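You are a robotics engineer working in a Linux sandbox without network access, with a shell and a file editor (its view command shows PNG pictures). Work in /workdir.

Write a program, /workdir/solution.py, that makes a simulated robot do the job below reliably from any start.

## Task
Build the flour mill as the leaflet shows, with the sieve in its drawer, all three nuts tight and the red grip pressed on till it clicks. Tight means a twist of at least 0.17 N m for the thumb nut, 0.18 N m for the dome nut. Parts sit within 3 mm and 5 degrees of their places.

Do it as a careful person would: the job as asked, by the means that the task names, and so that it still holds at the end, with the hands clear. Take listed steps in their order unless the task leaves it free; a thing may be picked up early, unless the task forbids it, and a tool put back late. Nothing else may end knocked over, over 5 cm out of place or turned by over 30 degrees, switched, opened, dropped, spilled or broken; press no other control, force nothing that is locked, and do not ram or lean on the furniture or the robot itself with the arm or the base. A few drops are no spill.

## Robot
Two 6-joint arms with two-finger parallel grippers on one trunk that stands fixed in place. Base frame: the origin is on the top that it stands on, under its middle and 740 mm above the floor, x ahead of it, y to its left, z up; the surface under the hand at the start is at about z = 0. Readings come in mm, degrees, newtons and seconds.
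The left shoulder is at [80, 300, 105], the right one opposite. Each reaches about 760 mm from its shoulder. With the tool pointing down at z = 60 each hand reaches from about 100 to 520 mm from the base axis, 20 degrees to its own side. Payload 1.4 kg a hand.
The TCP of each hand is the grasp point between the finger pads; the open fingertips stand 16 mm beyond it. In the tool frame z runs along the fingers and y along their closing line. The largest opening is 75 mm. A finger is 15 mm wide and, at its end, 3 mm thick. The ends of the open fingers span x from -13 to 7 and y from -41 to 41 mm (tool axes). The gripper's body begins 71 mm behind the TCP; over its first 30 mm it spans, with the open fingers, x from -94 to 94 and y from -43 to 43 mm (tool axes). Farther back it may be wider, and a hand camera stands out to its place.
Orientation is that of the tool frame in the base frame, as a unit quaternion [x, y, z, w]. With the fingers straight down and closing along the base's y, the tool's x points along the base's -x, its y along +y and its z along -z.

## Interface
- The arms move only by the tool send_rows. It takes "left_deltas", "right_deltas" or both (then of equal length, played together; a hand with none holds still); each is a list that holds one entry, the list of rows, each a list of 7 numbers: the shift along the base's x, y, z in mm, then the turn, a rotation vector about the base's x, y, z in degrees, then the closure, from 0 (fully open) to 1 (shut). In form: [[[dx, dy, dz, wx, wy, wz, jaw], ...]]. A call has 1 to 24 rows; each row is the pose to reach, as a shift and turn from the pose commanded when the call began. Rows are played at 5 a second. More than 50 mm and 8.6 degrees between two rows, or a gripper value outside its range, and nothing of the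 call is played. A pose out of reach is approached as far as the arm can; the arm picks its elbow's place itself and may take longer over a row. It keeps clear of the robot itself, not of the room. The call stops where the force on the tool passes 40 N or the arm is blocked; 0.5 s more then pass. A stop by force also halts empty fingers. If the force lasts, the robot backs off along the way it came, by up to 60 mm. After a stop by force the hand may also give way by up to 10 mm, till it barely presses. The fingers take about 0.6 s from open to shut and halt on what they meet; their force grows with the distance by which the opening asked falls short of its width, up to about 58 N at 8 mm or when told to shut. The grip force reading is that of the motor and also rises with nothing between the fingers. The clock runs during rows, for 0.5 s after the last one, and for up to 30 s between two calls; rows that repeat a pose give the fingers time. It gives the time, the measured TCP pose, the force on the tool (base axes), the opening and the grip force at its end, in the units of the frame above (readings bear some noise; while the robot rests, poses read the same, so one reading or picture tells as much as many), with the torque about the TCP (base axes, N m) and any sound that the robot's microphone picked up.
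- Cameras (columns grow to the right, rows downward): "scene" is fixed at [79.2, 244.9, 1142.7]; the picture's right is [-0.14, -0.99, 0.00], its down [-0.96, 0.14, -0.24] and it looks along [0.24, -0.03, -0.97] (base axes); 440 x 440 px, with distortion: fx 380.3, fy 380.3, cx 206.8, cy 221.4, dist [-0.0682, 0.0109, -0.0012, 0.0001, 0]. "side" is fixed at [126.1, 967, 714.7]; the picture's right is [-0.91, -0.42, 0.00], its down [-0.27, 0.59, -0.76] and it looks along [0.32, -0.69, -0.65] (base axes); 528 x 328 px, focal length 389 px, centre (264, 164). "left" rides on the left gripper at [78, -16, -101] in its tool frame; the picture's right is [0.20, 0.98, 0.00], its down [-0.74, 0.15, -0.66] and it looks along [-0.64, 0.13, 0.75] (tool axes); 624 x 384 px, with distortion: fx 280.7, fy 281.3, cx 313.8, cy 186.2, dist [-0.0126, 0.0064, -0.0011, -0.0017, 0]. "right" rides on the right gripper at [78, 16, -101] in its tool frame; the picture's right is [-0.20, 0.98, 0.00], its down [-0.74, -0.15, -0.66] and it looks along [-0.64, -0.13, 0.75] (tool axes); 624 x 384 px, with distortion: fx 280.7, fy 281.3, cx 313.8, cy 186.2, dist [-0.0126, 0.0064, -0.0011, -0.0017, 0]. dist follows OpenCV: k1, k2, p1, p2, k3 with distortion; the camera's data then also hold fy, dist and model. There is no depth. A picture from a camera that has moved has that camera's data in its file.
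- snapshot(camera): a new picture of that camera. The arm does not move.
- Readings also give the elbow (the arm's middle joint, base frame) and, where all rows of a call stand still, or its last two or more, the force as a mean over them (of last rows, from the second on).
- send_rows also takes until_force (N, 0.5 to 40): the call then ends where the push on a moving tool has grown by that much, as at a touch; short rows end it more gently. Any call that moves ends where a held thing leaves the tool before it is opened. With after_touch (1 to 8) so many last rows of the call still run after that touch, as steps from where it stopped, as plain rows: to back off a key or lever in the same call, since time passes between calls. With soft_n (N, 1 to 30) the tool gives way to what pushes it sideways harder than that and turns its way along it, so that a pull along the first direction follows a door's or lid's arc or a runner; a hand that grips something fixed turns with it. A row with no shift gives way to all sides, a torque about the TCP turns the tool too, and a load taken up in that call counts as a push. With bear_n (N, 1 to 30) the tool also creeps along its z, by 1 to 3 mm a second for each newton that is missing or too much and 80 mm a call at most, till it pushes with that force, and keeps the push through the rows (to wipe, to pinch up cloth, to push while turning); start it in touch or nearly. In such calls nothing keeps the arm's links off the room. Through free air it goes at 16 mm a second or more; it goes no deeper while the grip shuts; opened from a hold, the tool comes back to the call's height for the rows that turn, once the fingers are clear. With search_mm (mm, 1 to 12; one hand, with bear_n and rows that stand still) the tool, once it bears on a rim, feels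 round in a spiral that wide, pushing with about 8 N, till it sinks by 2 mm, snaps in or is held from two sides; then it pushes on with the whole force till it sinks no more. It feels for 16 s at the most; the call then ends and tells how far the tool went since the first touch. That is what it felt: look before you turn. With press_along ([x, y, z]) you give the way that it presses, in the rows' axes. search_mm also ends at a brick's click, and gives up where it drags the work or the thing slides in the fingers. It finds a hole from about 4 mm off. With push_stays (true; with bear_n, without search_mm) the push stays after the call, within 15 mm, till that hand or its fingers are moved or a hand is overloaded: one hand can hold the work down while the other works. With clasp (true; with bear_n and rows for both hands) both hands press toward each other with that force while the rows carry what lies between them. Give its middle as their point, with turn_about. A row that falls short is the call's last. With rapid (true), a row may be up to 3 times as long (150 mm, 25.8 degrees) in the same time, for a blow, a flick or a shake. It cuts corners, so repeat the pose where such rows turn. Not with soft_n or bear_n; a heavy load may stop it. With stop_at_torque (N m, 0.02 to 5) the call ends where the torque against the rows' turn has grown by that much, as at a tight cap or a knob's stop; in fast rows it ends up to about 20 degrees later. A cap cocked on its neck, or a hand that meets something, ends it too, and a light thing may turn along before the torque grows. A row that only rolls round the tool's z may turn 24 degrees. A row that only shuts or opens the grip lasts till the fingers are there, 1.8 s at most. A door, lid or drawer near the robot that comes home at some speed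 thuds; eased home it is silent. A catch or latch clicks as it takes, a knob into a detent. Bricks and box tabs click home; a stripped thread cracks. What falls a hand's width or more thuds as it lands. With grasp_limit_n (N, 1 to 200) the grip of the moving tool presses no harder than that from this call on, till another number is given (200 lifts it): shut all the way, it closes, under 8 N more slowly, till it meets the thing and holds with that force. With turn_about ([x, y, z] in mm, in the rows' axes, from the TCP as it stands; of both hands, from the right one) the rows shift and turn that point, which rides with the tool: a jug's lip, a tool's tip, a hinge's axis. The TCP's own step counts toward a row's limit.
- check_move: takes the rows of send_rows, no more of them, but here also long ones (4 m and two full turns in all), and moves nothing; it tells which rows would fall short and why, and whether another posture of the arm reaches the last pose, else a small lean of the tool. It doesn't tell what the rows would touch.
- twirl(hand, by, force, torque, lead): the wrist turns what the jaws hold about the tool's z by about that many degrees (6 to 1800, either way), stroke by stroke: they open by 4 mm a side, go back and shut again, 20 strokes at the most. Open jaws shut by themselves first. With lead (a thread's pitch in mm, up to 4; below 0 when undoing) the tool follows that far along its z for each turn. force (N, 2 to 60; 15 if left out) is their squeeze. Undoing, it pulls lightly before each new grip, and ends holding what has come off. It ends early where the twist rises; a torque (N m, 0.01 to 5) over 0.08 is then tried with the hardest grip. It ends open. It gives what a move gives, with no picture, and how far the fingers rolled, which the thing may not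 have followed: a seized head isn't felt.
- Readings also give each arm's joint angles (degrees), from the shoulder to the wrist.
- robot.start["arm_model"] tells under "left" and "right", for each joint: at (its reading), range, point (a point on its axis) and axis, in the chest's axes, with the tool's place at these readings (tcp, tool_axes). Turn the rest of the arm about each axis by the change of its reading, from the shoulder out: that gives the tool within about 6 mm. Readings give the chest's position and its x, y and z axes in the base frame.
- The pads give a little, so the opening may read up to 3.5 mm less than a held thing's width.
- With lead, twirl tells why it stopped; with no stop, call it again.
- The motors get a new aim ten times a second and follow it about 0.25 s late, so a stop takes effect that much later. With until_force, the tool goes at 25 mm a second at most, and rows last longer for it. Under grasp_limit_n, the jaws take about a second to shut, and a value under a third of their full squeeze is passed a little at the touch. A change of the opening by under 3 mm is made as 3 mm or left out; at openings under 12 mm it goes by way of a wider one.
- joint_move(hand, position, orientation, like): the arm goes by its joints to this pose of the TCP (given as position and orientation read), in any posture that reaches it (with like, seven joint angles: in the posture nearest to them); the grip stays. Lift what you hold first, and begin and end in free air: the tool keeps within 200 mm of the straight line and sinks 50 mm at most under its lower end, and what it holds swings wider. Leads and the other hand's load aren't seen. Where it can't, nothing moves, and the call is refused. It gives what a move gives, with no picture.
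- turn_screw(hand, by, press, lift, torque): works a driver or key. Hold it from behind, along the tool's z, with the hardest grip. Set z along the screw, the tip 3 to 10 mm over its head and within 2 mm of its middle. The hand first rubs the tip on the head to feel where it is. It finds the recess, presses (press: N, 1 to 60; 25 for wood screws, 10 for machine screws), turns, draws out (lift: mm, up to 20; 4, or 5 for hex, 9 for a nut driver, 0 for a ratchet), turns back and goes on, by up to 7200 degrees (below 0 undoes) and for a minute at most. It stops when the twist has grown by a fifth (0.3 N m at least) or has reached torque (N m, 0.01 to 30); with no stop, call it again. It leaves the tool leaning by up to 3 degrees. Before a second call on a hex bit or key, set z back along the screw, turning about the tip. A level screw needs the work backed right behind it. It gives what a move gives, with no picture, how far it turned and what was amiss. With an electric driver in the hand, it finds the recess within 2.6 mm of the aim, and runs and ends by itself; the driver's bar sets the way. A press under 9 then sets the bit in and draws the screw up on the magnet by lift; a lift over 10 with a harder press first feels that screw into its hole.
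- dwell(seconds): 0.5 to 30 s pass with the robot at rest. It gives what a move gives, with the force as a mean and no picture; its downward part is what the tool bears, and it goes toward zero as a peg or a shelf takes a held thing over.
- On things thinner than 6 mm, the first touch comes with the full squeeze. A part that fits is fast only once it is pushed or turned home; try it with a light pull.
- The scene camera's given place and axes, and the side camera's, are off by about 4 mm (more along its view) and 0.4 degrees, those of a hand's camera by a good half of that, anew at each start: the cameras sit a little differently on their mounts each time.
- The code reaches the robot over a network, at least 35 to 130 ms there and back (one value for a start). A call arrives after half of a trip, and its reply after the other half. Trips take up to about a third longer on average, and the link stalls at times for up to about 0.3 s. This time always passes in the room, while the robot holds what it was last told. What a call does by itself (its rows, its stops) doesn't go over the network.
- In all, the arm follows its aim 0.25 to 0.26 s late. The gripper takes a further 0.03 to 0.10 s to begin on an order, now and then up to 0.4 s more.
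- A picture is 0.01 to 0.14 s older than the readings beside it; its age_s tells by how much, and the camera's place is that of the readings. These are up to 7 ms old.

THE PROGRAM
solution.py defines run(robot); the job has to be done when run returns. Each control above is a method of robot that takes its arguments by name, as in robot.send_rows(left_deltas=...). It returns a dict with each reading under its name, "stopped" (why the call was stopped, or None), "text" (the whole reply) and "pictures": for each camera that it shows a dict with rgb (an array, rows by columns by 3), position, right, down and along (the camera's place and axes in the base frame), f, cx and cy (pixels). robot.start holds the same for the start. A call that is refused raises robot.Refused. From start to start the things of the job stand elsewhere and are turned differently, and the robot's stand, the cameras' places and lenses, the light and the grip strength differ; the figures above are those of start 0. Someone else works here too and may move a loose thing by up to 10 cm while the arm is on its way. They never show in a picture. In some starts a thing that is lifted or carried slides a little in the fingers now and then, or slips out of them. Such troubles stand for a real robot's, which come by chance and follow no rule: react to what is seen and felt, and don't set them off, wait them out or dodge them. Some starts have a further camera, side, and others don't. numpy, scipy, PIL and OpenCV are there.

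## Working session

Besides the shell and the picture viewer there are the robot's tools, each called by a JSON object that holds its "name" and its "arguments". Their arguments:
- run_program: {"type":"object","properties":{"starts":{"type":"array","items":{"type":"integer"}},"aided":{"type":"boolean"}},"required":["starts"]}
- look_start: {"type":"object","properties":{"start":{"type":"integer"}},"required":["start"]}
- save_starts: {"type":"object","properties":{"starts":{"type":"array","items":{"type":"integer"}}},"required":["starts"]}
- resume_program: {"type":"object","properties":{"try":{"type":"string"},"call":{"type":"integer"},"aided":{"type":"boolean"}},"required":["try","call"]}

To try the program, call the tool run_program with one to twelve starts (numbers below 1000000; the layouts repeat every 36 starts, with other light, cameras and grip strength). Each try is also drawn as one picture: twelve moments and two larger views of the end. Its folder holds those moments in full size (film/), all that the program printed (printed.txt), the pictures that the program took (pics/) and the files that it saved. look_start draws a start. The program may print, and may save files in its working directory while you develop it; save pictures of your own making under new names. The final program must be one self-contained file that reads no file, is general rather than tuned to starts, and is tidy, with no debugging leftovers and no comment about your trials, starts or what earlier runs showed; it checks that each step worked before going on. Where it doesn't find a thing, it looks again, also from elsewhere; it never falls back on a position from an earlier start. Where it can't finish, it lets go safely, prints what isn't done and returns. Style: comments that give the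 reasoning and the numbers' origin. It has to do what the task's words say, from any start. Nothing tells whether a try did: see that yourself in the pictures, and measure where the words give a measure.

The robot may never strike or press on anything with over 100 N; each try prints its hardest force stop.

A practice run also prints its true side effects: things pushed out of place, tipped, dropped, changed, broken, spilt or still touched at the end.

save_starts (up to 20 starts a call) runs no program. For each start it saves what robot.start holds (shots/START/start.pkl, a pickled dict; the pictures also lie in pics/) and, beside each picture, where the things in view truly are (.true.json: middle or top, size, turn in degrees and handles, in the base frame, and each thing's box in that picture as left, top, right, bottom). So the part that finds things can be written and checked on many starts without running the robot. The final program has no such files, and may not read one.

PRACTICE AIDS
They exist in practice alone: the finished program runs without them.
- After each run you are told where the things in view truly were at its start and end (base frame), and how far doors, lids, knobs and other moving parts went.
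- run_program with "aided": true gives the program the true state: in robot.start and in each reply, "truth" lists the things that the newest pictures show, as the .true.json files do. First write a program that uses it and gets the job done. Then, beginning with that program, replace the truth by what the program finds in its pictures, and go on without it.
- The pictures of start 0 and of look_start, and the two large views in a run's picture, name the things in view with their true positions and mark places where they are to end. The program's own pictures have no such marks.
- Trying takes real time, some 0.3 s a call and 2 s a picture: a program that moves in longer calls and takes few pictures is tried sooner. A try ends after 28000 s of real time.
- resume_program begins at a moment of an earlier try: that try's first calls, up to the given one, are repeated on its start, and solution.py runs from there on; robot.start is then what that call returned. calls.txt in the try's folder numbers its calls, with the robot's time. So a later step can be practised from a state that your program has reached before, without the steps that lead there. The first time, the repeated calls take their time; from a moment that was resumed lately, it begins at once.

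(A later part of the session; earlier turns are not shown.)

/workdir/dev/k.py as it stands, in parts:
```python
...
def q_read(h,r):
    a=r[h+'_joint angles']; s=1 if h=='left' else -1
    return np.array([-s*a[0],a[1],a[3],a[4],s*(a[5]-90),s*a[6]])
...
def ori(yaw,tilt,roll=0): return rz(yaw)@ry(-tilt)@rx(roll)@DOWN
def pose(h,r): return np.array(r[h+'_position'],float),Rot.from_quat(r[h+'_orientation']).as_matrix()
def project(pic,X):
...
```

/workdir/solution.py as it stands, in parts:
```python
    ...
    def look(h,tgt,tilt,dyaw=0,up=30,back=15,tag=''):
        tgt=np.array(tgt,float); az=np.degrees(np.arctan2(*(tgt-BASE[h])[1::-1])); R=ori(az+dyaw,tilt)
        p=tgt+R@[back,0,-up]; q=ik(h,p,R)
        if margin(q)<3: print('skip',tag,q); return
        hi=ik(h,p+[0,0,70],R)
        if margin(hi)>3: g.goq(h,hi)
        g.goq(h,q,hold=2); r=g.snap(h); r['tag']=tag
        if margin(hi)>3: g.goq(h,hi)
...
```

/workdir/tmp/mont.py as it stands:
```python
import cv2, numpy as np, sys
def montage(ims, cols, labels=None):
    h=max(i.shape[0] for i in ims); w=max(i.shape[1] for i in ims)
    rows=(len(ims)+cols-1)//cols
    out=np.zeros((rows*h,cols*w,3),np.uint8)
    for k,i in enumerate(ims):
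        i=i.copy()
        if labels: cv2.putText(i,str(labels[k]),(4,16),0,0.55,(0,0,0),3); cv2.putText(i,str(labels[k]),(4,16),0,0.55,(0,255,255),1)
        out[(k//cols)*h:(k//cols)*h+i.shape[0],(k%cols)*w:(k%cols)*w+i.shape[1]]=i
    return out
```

View /workdir/tmp/a.png

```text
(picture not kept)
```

View /workdir/tmp/b.png

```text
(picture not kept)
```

```bash
cd /workdir; ls . dev tmp runs; export PYTHONPATH=$PYTHONPATH:/workdir/tmp:/workdir/dev; cat > tmp/t.py <<'E'
from k import *
import cv2
L=pickle.load(open('runs/007_start9/log.pkl','rb'))
S=[r for n,k,r in L if n=='snapshot']
pic=dict(S[0]['pictures']['left'])
C=np.array([78,-16,-101.]); M=np.array([[0.2024, 0.9793, 0.0008], [-0.7393, 0.1533, -0.6557], [-0.6422, 0.1322, 0.755]])
K=np.array([[280.7,0,313.8],[0,281.3,186.2],[0,0,1]])
def ray(u,v,panel):
    u=(u-980*(panel%2)+.5)/2-.5+90; v=(v-560*(panel//2)+.5)/2-.5
    u=623-u; v=383-v
    x=cv2.undistortPoints(np.array([[[u,v]]]),K,pic['dist'])[0,0]; d=M.T@[x[0],x[1],1]; return d/np.linalg.norm(d)
W=[75,50,25.5,0]
def tri(obs,side):
    A=np.zeros((3,3)); b=np.zeros(3)
    for p,(u,v) in obs.items():
        d=ray(u,v,p); P=np.eye(3)-np.outer(d,d); A+=P; b+=P@(C-[0,side*W[p]/2,0])
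    return np.linalg.solve(A,b)
for n,s,o in [('+tip',1,{0:(292,455),1:(1320,463),2:(386,1032),3:(1420,1043)}),('-tip',-1,{0:(608,511),1:(1534,501),2:(503,1053),3:(1428,1043)}),
 ('+outer top',1,{0:(32,95),1:(1088,100),2:(184,665),3:(1257,672)}),('+outer kink',1,{0:(100,220),1:(1143,221),2:(222,782),3:(1285,785)}),
 ('+kink2',1,{0:(238,378),1:(1273,386),2:(350,957),3:(1392,968)}),('+pad top',1,{0:(187,205),1:(1241,212),2:(333,780),3:(1404,790)}),
 ('+back kink',1,{0:(312,415),1:(1336,424),2:(401,994)}),
 ('-outer',-1,{0:(940,235),1:(1812,224),2:(732,773),3:(1601,762)}),('-kink',-1,{0:(903,286),1:(1783,272),2:(712,822),3:(1589,808)}),('-inner',-1,{0:(770,218),1:(1646,208),2:(578,757)}),
 ('-padtop',-1,{0:(735,265),1:(1622,255),2:(558,804),3:(1440,793)}),('-kink2',-1,{0:(668,450),1:(1580,438),2:(542,988),3:(1455,976)}),('+block',1,{0:(435,150),1:(1503,160),2:(613,728),3:(1706,740)})]:
    print(n,tri(o,s))
for n,(u,v) in dict(backtop=(331,162),backmid=(322,300),backkink=(312,415)).items():
    d=ray(u,v,0); print(n,C+d*(37.5-C[1])/d[1])
E
python3 tmp/t.py
```

```text
.:
dev
pics
runs
shots
solution.py
start0
tmp

dev:
__pycache__
k.py
kin0.py

runs:
002_start1
004_start9
005_start9
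006_start9
007_start9

tmp:
a.png
b.png
m0.png
m1.png
m2.png
mont.py
plan1.pkl
plan1.py
t.py
+tip [ 7.15 -1.51 14.13]
-tip [ 6.82 -3.8  14.46]
+outer top [  6.84  21.11 -69.15]
+outer kink [  5.06  21.8  -49.35]
+kink2 [  9.04   3.72 -14.88]
+pad top [  8.68   0.93 -55.06]
+back kink [-6.77 -1.29 15.99]
-outer [  8.35 -26.01 -62.68]
-kink [  8.45 -26.06 -55.44]
-inner [  5.41  -7.38 -60.92]
-padtop [  8.52  -5.24 -55.32]
-kink2 [  7.25  -9.04 -12.4 ]
+block [  5.1  -37.49 -65.33]
backtop [-48.36  37.5  -33.83]
backmid [-28.89  37.5   -5.73]
backkink [-9.4  37.5  18.76]
```

```bash
cd /workdir; mkdir -p src; cat > src/p10_geom.py <<'E'
import itertools
import math

import cv2
import numpy as np
from scipy.spatial import ConvexHull
from scipy.spatial.transform import Rotation

# ----------------------------------------------------------------------------
# Frames. A pose is a 4 x 4 matrix; lengths are in mm, angles in degrees.
# ----------------------------------------------------------------------------

UP = np.array([0.0, 0.0, 1.0])
norm = np.linalg.norm


def unit(v):
    return v / np.maximum(norm(v, axis=-1, keepdims=True), 1e-12)


def wrap(angle, period=360.0):
    return (angle + period / 2) % period - period / 2


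def bearing(v):
    return math.degrees(math.atan2(v[1], v[0]))


def heading(angle):
    return np.array([math.cos(math.radians(angle)), math.sin(math.radians(angle)), 0.0])


def rx(angle):
    c, s = math.cos(math.radians(angle)), math.sin(math.radians(angle))
    return np.array([[1, 0, 0], [0, c, -s], [0, s, c]])


def ry(angle):
    c, s = math.cos(math.radians(angle)), math.sin(math.radians(angle))
    return np.array([[c, 0, s], [0, 1, 0], [-s, 0, c]])


def rz(angle):
    c, s = math.cos(math.radians(angle)), math.sin(math.radians(angle))
    return np.array([[c, -s, 0], [s, c, 0], [0, 0, 1]])


def turn_matrix(vector):
    return cv2.Rodrigues(np.radians(np.asarray(vector, float)))[0]


def turn_vector(matrix):
    return Rotation.from_matrix(matrix).as_rotvec(degrees=True)


def pose(place=(0, 0, 0), axes=None):
    T = np.eye(4)
    T[:3, 3] = place
    if axes is not None:
        T[:3, :3] = axes
    return T


def upright(x, y, z=0.0, yaw=0.0):
    return pose((x, y, z), rz(yaw))


def inverse(T):
    return pose(-T[:3, :3].T @ T[:3, 3], T[:3, :3].T)


def carry(T, points):
    return np.asarray(points, float) @ T[:3, :3].T + T[:3, 3]


def shifted(T, shift):
    return pose(T[:3, 3] + shift, T[:3, :3])


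def turned(T, vector, about):
    """The pose turned about a point, both given in the outer frame."""
    Q = turn_matrix(vector)
    return pose(about + Q @ (T[:3, 3] - about), Q @ T[:3, :3])


def nudged(T, six):
    """The pose shifted and turned along its own axes."""
    return T @ pose(six[:3], turn_matrix(six[3:6]))


def difference(T, T0):
    """The inverse of nudged: the six numbers that take T0 to T."""
    D = inverse(T0) @ T
    return np.r_[D[:3, 3], turn_vector(D[:3, :3])]


def yaw_of(T):
    return bearing(T[:3, 0])


def lean_of(T):
    return math.degrees(math.acos(min(1.0, T[2, 2])))


# ----------------------------------------------------------------------------
# Solids. Each can list points on its edges and say where rays meet it.
# ----------------------------------------------------------------------------


class Hull:
    """A convex solid round the given corners."""

    def __init__(self, corners, colour, drawn=True):
        self.corners = np.array(corners, float)
        self.colour, self.drawn = colour, drawn
        planes = ConvexHull(self.corners).equations
        self.planes = planes[np.unique(planes.round(4), axis=0, return_index=True)[1]]
        on = np.abs(self.corners @ self.planes[:, :3].T + self.planes[:, 3]) < 0.01
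        pairs = itertools.combinations(range(len(self.corners)), 2)
        self.lines = [(i, j) for i, j in pairs if (on[i] & on[j]).sum() > 1]
        self.middle = (self.corners.min(0) + self.corners.max(0)) / 2
        self.reach = norm(self.corners - self.middle, axis=1).max()

    def edges(self, eye, gap):
        points, tangents = [], []
        for i, j in self.lines:
            line = self.corners[j] - self.corners[i]
            n = max(1, round(norm(line) / gap))
            points.append(self.corners[i] + np.outer((np.arange(n) + 0.5) / n, line))
            tangents.append(np.tile(unit(line), (n, 1)))
        return np.vstack(points), np.vstack(tangents)

    def hit(self, eye, rays):
        slope = rays @ self.planes[:, :3].T
        slope[np.abs(slope) < 1e-9] = 1e-9
        t = -(self.planes[:, :3] @ eye + self.planes[:, 3]) / slope
        enter = np.where(slope < 0, t, -np.inf).max(1)
        leave = np.where(slope > 0, t, np.inf).min(1)
        return np.where((enter < leave) & (enter > 0), enter, np.inf)

    def distance(self, points):
        """Signed distance; beyond a corner it errs to the safe side."""
        return (points @ self.planes[:, :3].T + self.planes[:, 3]).max(1)


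def box(x0, x1, y0, y1, z0, z1, colour, drawn=True):
    return Hull(list(itertools.product((x0, x1), (y0, y1), (z0, z1))), colour, drawn)


class Round:
    """A turned solid: a line of (radius, height) points spun about an upright axis."""

    def __init__(self, profile, colour, at=(0, 0), rims=None, drawn=True):
        self.profile = np.array(profile, float)
        self.colour, self.drawn = colour, drawn
        self.at = np.array([*at, 0.0])
        self.rims = [i for i, (r, _) in enumerate(profile) if r > 0] if rims is None else rims
        r, z = self.profile.T
        self.middle = self.at + UP * (z.min() + z.max()) / 2
        self.reach = math.hypot(r.max(), np.ptp(z) / 2)

    def edges(self, eye, gap):
        eye = eye - self.at
        points, tangents = [], []
        for r, z in self.profile[self.rims]:
            n = max(12, round(2 * math.pi * r / gap))
            a = np.arange(n) * 2 * math.pi / n
            points.append(np.c_[r * np.cos(a), r * np.sin(a), np.full(n, z)])
            tangents.append(np.c_[-np.sin(a), np.cos(a), np.zeros(n)])
        for (r0, z0), (r1, z1) in zip(self.profile, self.profile[1:]):
            if z1 - z0 < 1.0:  # only rising pieces are outer walls with an outline
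                continue
            cosine = (r0 + (r1 - r0) * (eye[2] - z0) / (z1 - z0)) / max(math.hypot(*eye[:2]), 1e-6)
            if abs(cosine) >= 1:
                continue
            n = max(2, round((z1 - z0) / gap))
            for side in (-1, 1):
                out = heading(bearing(eye) + side * math.degrees(math.acos(cosine)))
                line = out * (r1 - r0) + UP * (z1 - z0)
                points.append(out * r0 + UP * z0 + np.outer((np.arange(n) + 0.5) / n, line))
                tangents.append(np.tile(unit(line), (n, 1)))
        if not points:
            return np.zeros((0, 3)), np.zeros((0, 3))
        return np.vstack(points) + self.at, np.vstack(tangents)

    def hit(self, eye, rays):
        e = eye - self.at
        first = np.full(len(rays), np.inf)
        dx, dy, dz = rays.T
        with np.errstate(all="ignore"):
            for (r0, z0), (r1, z1) in zip(self.profile, self.profile[1:]):
                if z0 == z1:
                    t = (z0 - e[2]) / dz
                    r = np.hypot(e[0] + t * dx, e[1] + t * dy)
                    first = np.where((t > 0) & (t < first) & ((r - r0) * (r - r1) <= 0), t, first)
                    continue
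                k = (r1 - r0) / (z1 - z0)
                r = r0 + k * (e[2] - z0)
                a = dx * dx + dy * dy - (k * dz) ** 2
                b = e[0] * dx + e[1] * dy - r * k * dz
                root = np.sqrt(b * b - a * (e[0] ** 2 + e[1] ** 2 - r * r))
                for t in ((-b - root) / a, (-b + root) / a):
                    z = e[2] + t * dz
                    first = np.where((t > 0) & (t < first) & ((z - z0) * (z - z1) <= 0), t, first)
        return first

    def distance(self, points):
        r, z = np.hypot(*(points - self.at)[:, :2].T), points[:, 2]
        a, b = self.profile, np.roll(self.profile, -1, axis=0)
        p = np.c_[r, z][:, None]
        t = np.clip(((p - a) * (b - a)).sum(2) / np.maximum(((b - a) ** 2).sum(1), 1e-9), 0, 1)
        gap = norm(p - a - t[..., None] * (b - a), axis=2).min(1)
        with np.errstate(all="ignore"):
            cross = a[:, 0] + (z[:, None] - a[:, 1]) * (b[:, 0] - a[:, 0]) / (b[:, 1] - a[:, 1])
        spans = (a[:, 1] > z[:, None]) != (b[:, 1] > z[:, None])
        return np.where((spans & (cross > r[:, None])).sum(1) % 2, -gap, gap)


def tube(outer, inner, z0, z1, colour, at=(0, 0), drawn=True):
    profile = [(inner, z0), (outer, z0), (outer, z1), (inner, z1), (inner, z0)]
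    return Round(profile, colour, at, [1, 2, 3, 4] if inner else [1, 2], drawn)


def cast(bodies, eye, rays):
    """For rays from the eye: how far the first solid is, its body's number and its colour."""
    depth = np.full(len(rays), np.inf)
    owner = np.full(len(rays), -1)
    colour = np.full(len(rays), "", object)
    for number, (solids, T) in enumerate(bodies):
        e, d = (eye - T[:3, 3]) @ T[:3, :3], rays @ T[:3, :3]
        for solid in solids:
            to = solid.middle - e
            near = np.flatnonzero(to @ to - (d @ to) ** 2 < solid.reach ** 2)
            if len(near):
                t = solid.hit(e, d[near])
                near, t = near[t < depth[near]], t[t < depth[near]]
                depth[near], owner[near], colour[near] = t, number, solid.colour
    return depth, owner, colour


class Picture:
    """One camera picture with its lens; `eye` is the camera's pose as the robot reports it."""

    def __init__(self, data):
        self.rgb = np.ascontiguousarray(data["rgb"], np.uint8)
        axes = np.c_[data["right"], data["down"], data["along"]]
        self.eye = pose(data["position"], Rotation.from_matrix(axes).as_matrix())
        self.focal = np.array([data["f"], data.get("fy", data["f"])], float)
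        self.centre = np.array([data["cx"], data["cy"]], float)
        self.dist = np.array(data.get("dist", np.zeros(5)), float)
        self.size = np.array(self.rgb.shape[1::-1])
        # Log colour turns shading into an offset. Brightness comes first; the two colour
        # differences are stretched because they mark a part's outline better than shadows do.
        r, g, b = np.log(cv2.GaussianBlur(self.rgb.astype(np.float32), (0, 0), 0.6) + 20).transpose(2, 0, 1)
        self.tone = np.dstack([(r + 2 * g + b) / 4, 2.0 * (r - g), 1.5 * (g - b)])

    def project(self, points):
        """Pixels of points given in the camera's frame."""
        depth = np.maximum(points[..., 2], 1e-3)
        x, y = np.clip(points[..., 0] / depth, -2, 2), np.clip(points[..., 1] / depth, -2, 2)
        k1, k2, p1, p2, k3 = self.dist
        r2 = x * x + y * y
        g = 1 + r2 * (k1 + r2 * (k2 + r2 * k3))
        u = x * g + 2 * p1 * x * y + p2 * (r2 + 2 * x * x)
        v = y * g + p1 * (r2 + 2 * y * y) + 2 * p2 * x * y
        return np.stack([u, v], -1) * self.focal + self.centre

    def rays(self, pixels):
        """Directions, in the camera's frame, in which these pixels look."""
        K = np.array([[self.focal[0], 0, self.centre[0]], [0, self.focal[1], self.centre[1]], [0, 0, 1]])
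        flat = cv2.undistortPoints(np.asarray(pixels, float).reshape(-1, 1, 2), K, self.dist)[:, 0]
        return unit(np.c_[flat, np.ones(len(flat))])

    def inside(self, pixels, margin=1):
        return ((pixels >= margin) & (pixels <= self.size - 1 - margin)).all(-1)


def sample(image, pixels):
    """The image's values at a two-dimensional array of pixels."""
    return cv2.remap(image, pixels.astype(np.float32), None, cv2.INTER_LINEAR, borderMode=cv2.BORDER_REPLICATE)
E
cat > dev/shape.py <<'E'
"""parametric shapes for offline measuring"""
import sys; sys.path.insert(0,'/workdir/src')
from p10_geom import *
P0=dict(bh=10,tw=70,tf=-70,tb=70,t0=62,t1=72,wo=62,wi=54,wf=-62,wb=62,go=36,gi=31,gh=78,br=10,bi=5.5,bz=80,rx=55,rr=4,
 dw=52,dt=5,dh=44,db=70.5,dfo=-52,dfi=-44,dfh=48,kr=9,kz=22,k0=-70.5,k1=-63,dbt=5,lz=22,lx=42,dfl=4,
 sx=43.5,sy=52.5,sh=19,st=2,
 shr=5,sht=4,sh1=105,c0=18,c1=21,
 cr=17,cz=10,ct=11,ci=6, ri=24,rb=20,
 hn=32,hz0=14,hz1=36,hi=41, pr=8.5,pi=4.5, bx=55,bhr=4.5,bcr=10.5, un=9.5,uz=9,ui=5.7, spi=4.5, 
 ch=10,caw=7,cah=8,cpx=45,cpr=4,chi=4.5, nr=12,ni=3.5, dz=14,dr=12.6, g0=11,g1=10,gz1=10,g2=15,gz2=26,gt=9.5,gz3=33,
 kx=26,ky=84,kh=20)
def shapes(P):
    g=type('P',(),P)
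    S={}
    S['mill case']=[box(-75,75,-75,75,0,g.bh,'black'),box(-g.tw,g.tw,g.tf,g.tb,g.t0,g.t1,'brown'),
        box(-g.wo,-g.wi,g.wf,g.wb,g.bh,g.t0,'brown'),box(g.wi,g.wo,g.wf,g.wb,g.bh,g.t0,'brown'),box(-g.wi,g.wi,g.wb-8,g.wb,g.bh,g.t0,'brown',False),
        tube(g.go,g.gi,g.t1,g.gh,'green'),Round([(g.br,g.t1),(g.br,g.bz),(g.bi,g.bz),(g.bi,g.t1)],'brass',rims=[1,2]),tube(g.rr,0,g.t1,170,'steel',(g.rx,0)),tube(g.rr,0,g.t1,170,'steel',(-g.rx,0))]
    S['flour drawer']=[box(-60,60,g.dfo,g.dfi,0,g.dfh,'brown'),box(-g.dw,-g.dw+g.dt,g.dfi,g.db,0,g.dh,'wood'),box(g.dw-g.dt,g.dw,g.dfi,g.db,0,g.dh,'wood'),box(-g.dw+g.dt,g.dw-g.dt,g.db-g.dbt,g.db,0,g.dh,'wood'),
        box(-g.dw+g.dt,-g.lx,g.dfi,g.db-g.dbt,g.lz-4,g.lz,'wood'),box(g.lx,g.dw-g.dt,g.dfi,g.db-g.dbt,g.lz-4,g.lz,'wood'),box(-g.dw+g.dt,g.dw-g.dt,g.dfi,g.db-g.dbt,0,g.dfl,'wood')]
    S['flour sieve']=[box(-g.sx,-g.sx+g.st,-g.sy,g.sy,0,g.sh,'steel'),box(g.sx-g.st,g.sx,-g.sy,g.sy,0,g.sh,'steel'),box(-g.sx,g.sx,-g.sy,-g.sy+g.st,0,g.sh,'steel'),box(-g.sx,g.sx,g.sy-g.st,g.sy,0,g.sh,'steel'),box(-g.sx+1,g.sx-1,-g.sy+1,g.sy-1,0,2,'steel',False)]
    S['mill shaft']=[Round([(0,0),(g.shr,0),(g.shr,g.c0),(9,g.c0),(9,g.c1),(g.shr,g.c1),(g.shr,g.sh1),(g.sht,g.sh1),(g.sht,135),(0,135)],'steel',rims=[3,4,6,8])]
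    S['grinding cone']=[Round([(g.ci,0),(g.cr,0),(g.cr,g.cz),(g.ct,26),(g.ci,26),(g.ci,0)],'cream',rims=[1,3,4])]
    S['grinding ring']=[Round([(g.rb,0),(30,0),(30,28),(g.ri,28),(g.rb,0)],'grey',rims=[0,1,2,3])]
    S['mill hopper']=[Round([(22,0),(g.hn,0),(g.hn,g.hz0),(44,g.hz1),(44,46),(g.hi,46),(g.hi,g.hz1),(22,g.hz0),(22,0)],'green',rims=[1,4,5])]
    S['pillar']=[tube(g.pr,g.pi,0,72,'black')]
    S['bridge bar']=[box(-68,68,-15,15,0,10,'green')]+[Round([(r,10.01),(r+.01,10.01)],'green',(x,0),[0]) for x,r in((-g.bx,g.bhr),(g.bx,g.bhr),(0,g.bcr))]
    S['bearing bush']=[Round([(g.ui,0),(g.un,0),(g.un,g.uz),(14,g.uz),(14,18),(g.ui,18),(g.ui,0)],'white',rims=[1,3,4,5])]
    S['copper spacer']=[tube(13,g.spi,0,9,'copper')]
    S['crank']=[tube(12,g.chi,0,g.ch,'black',(-42,0)),box(-32,54,-g.caw,g.caw,0,g.cah,'black'),tube(g.cpr,0,g.cah,24,'steel',(g.cpx,0))]
    S['thumb nut']=[tube(g.nr,g.ni,0,12,'brass')]
    S['dome nut']=[Round([(0,0),(g.dr,0),(g.dr,g.dz),(g.dr*.8,g.dz+(23-g.dz)*.55),(g.dr*.4,g.dz+(23-g.dz)*.92),(0,23)],'steel',rims=[1,2])]
    S['grip']=[Round([(0,0),(g.g0,0),(g.g1,g.gz1),(g.g2,g.gz2),(g.gt,g.gz3),(0,g.gz3)],'red',rims=[1,3,4])]
    S['rack']=[box(-g.kx,g.kx,-g.ky,g.ky,0,g.kh,'wood')]
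    return S
def finger(side,w):
    c=[(7,0,16),(-8,0,16),(7,2.5,16),(-8,2.5,16),(8,7,-14),(-33,0,-14),(8,0,-70),(8,25,-52),(8,25,-70),(-80,0,-70),(-80,25,-70)]
    return Hull([(x,side*(y+w/2),z) for x,y,z in c],'hand',False)
def hand(w): return [finger(1,w),finger(-1,w),box(-94,12,-66,66,-100,-62,'hand',False)]
def visible(pic,eye,bodies,k,gap):
    solids,T=bodies[k]; e=(eye[:3,3]-T[:3,3])@T[:3,:3]
    E=[s.edges(e,gap) for s in solids if s.drawn]; X=np.vstack([a for a,b in E]); D=np.vstack([b for a,b in E])
    W=carry(T,X); C=carry(inverse(eye),W); uv=pic.project(C); ok=pic.inside(uv,3)&(C[:,2]>20)
    v=W-eye[:3,3]; d=norm(v,axis=1); idx=np.flatnonzero(ok)
    if len(idx): ok[idx]=cast(bodies,eye[:3,3],(v/d[:,None])[idx])[0]>d[idx]-1.0
    n=unit(pic.project(carry(inverse(eye),W+0.1*D@T[:3,:3].T))-uv)@np.array([[0,1],[-1,0]])
    return X,uv,n,ok
def draw(pic,eye,bodies,z=2,ks=None,flip=True):
    im=cv2.resize(pic.rgb[:,:,::-1],None,fx=z,fy=z,interpolation=cv2.INTER_CUBIC)
    for k in (ks if ks is not None else range(len(bodies))):
        if not any(s.drawn for s in bodies[k][0]): continue
        X,uv,n,ok=visible(pic,eye,bodies,k,2.0)
        for u in uv[ok]: cv2.circle(im,tuple(np.round((u+.5)*z-.5).astype(int)),1 if z>2 else 0,(255,255,0),-1)
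    return im[::-1,::-1].copy() if flip else im
E
cat > dev/ba0.py <<'E'
from shape import *
import pickle,json,k as K
from mont import montage
def load():
    V=[]
    for run in ('006_start9','007_start9'):
        L=pickle.load(open(f'/workdir/runs/{run}/log.pkl','rb')); last=L[0][2]; prev=last
        for i,(n,kk,r) in enumerate(L):
            if n=='snapshot':
                c=list(r['pictures'])[0]
                if c in K.BASE:
                    p,R=K.pose(c,last); V.append(dict(pic=Picture(r['pictures'][c]),h=c,q=K.q_read(c,last),tool=pose(p,R),w=last[c+'_gripper_width'],tag=r.get('tag',''),qprev=K.q_read(c,prev),f=last[c+'_wrist_force']))
            elif 'time' in r: prev=last; last=r
    return V
def truth(s):
    th=json.load(open(f'/workdir/shots/{s}/pics/000_scene.true.json'))['things']
    return [[t['name'],np.array([t['centre'][0],t['centre'][1],t['foot_top_z'][0],t['yaw']],float)] for t in th]
def scene(S,TH,v): return [(S[n],upright(*p)) for n,p in TH]+[(hand(v['w']),v['eye']@inverse(v['pic'].eye)@v['tool'])]
def profile(pic,uv,n,L):
    s=np.arange(-L-1,L+1.01,0.5); t=np.c_[-n[:,1],n[:,0]]
    a=sum(sample(pic.tone,uv[:,None]+n[:,None]*s[None,:,None]+t[:,None]*o) for o in(-1,0,1))/3
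    return norm(a[:,4:]-a[:,:-4],axis=2)/2,s[2:-2]
def coarse(v,S,TH,L=40):
    B=scene(S,TH,v); U=[];N=[]
    for k in range(len(TH)):
        if TH[k][0] in('flour drawer','flour sieve','mill shaft','rack'): continue
        X,uv,n,ok=visible(v['pic'],v['eye'],B,k,4); U.append(uv[ok]);N.append(n[ok])
    U=np.vstack(U);N=np.vstack(N)
    if len(U)<30: return 0
    pic=v['pic']; gx=cv2.Sobel(pic.tone,-1,1,0)/8; gy=cv2.Sobel(pic.tone,-1,0,1)/8
    ray=pic.rays(U); best=(-1,)
    xx=cv2.GaussianBlur((gx*gx).sum(2),(0,0),1.5);yy=cv2.GaussianBlur((gy*gy).sum(2),(0,0),1.5);xy=cv2.GaussianBlur((gx*gy).sum(2),(0,0),1.5); m=xx+yy+0.04**2
    F=np.dstack([(xx-yy)/m,2*xy/m]); c2=np.c_[N[:,0]**2-N[:,1]**2,2*N[:,0]*N[:,1]]
    G=np.array(list(itertools.product(np.arange(-8,8.1,.5),np.arange(-8,8.1,.5),np.arange(-4,4.1,1))))
    sub=slice(None,None,max(1,len(U)//150))
    Rm=Rotation.from_rotvec(G,degrees=True).as_matrix(); uv=pic.project(np.einsum('gji,nj->gni',Rm,ray[sub]))
    sc=(sample(F,uv)*c2[sub]).sum(2).mean(1); b=sc.argmax()
    v['eye']=nudged(v['eye'],np.r_[0,0,0,G[b]]); return G[b],sc[b]
if __name__=='__main__':
    V=load(); TH=truth(9); S=shapes(P0)
    TH+=[['rack',np.array([417,-110,0,-86.])],['grip',np.array([390,-305,0,0.])]]
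    for i,v in enumerate(V):
        v['eye']=v['pic'].eye.copy(); r=coarse(v,S,TH)
        if i%6==0: print(i,r)
    pickle.dump([v['eye'] for v in V],open('/workdir/tmp/eyes.pkl','wb'))
    cv2.imwrite('/workdir/tmp/a.png',montage([draw(V[i]['pic'],V[i]['eye'],scene(S,TH,V[i]),3)[300:,:]  for i in (25,50)],1))
E
export PYTHONPATH=$PYTHONPATH:/workdir/tmp:/workdir/dev:/workdir/src; time timeout 500 python3 dev/ba0.py
```

```text
0 (array([-2.,  1.,  3.]), np.float64(0.5819916095336742))
6 (array([-2., -1.,  2.]), np.float64(0.5136965100399774))
12 (array([-1.5, -2. ,  1. ]), np.float64(0.6972500040919176))
18 (array([-2.5, -0.5,  3. ]), np.float64(0.5459559740664252))
24 (array([-1.5, -0.5,  4. ]), np.float64(0.5435293406792634))
30 (array([ 0.5,  0.5, -1. ]), np.float64(0.5554372439474612))
36 (array([ 0.,  0., -1.]), np.float64(0.6191773021713146))
42 (array([ 0.,  0., -1.]), np.float64(0.7332745276505841))
48 (array([ 0.5,  0. , -1. ]), np.float64(0.5969584665530109))
54 (array([-0.5,  0.5, -1. ]), np.float64(0.668125753268916))
60 (array([-2., -1.,  4.]), np.float64(0.5119579302556472))
66 (array([ 0. , -0.5,  0. ]), np.float64(0.9509607241910535))
72 (array([-1.5,  0.5,  3. ]), np.float64(0.6668123074904737))
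78 (array([-2., -2.,  1.]), np.float64(0.5719577995761637))
84 0
90 (array([ 0. , -0.5, -1. ]), np.float64(0.6487514701810345))
96 (array([ 0.,  0., -1.]), np.float64(0.6968754096676414))
102 0
real	0m51.011s
user	0m46.584s
sys	0m5.327s
```

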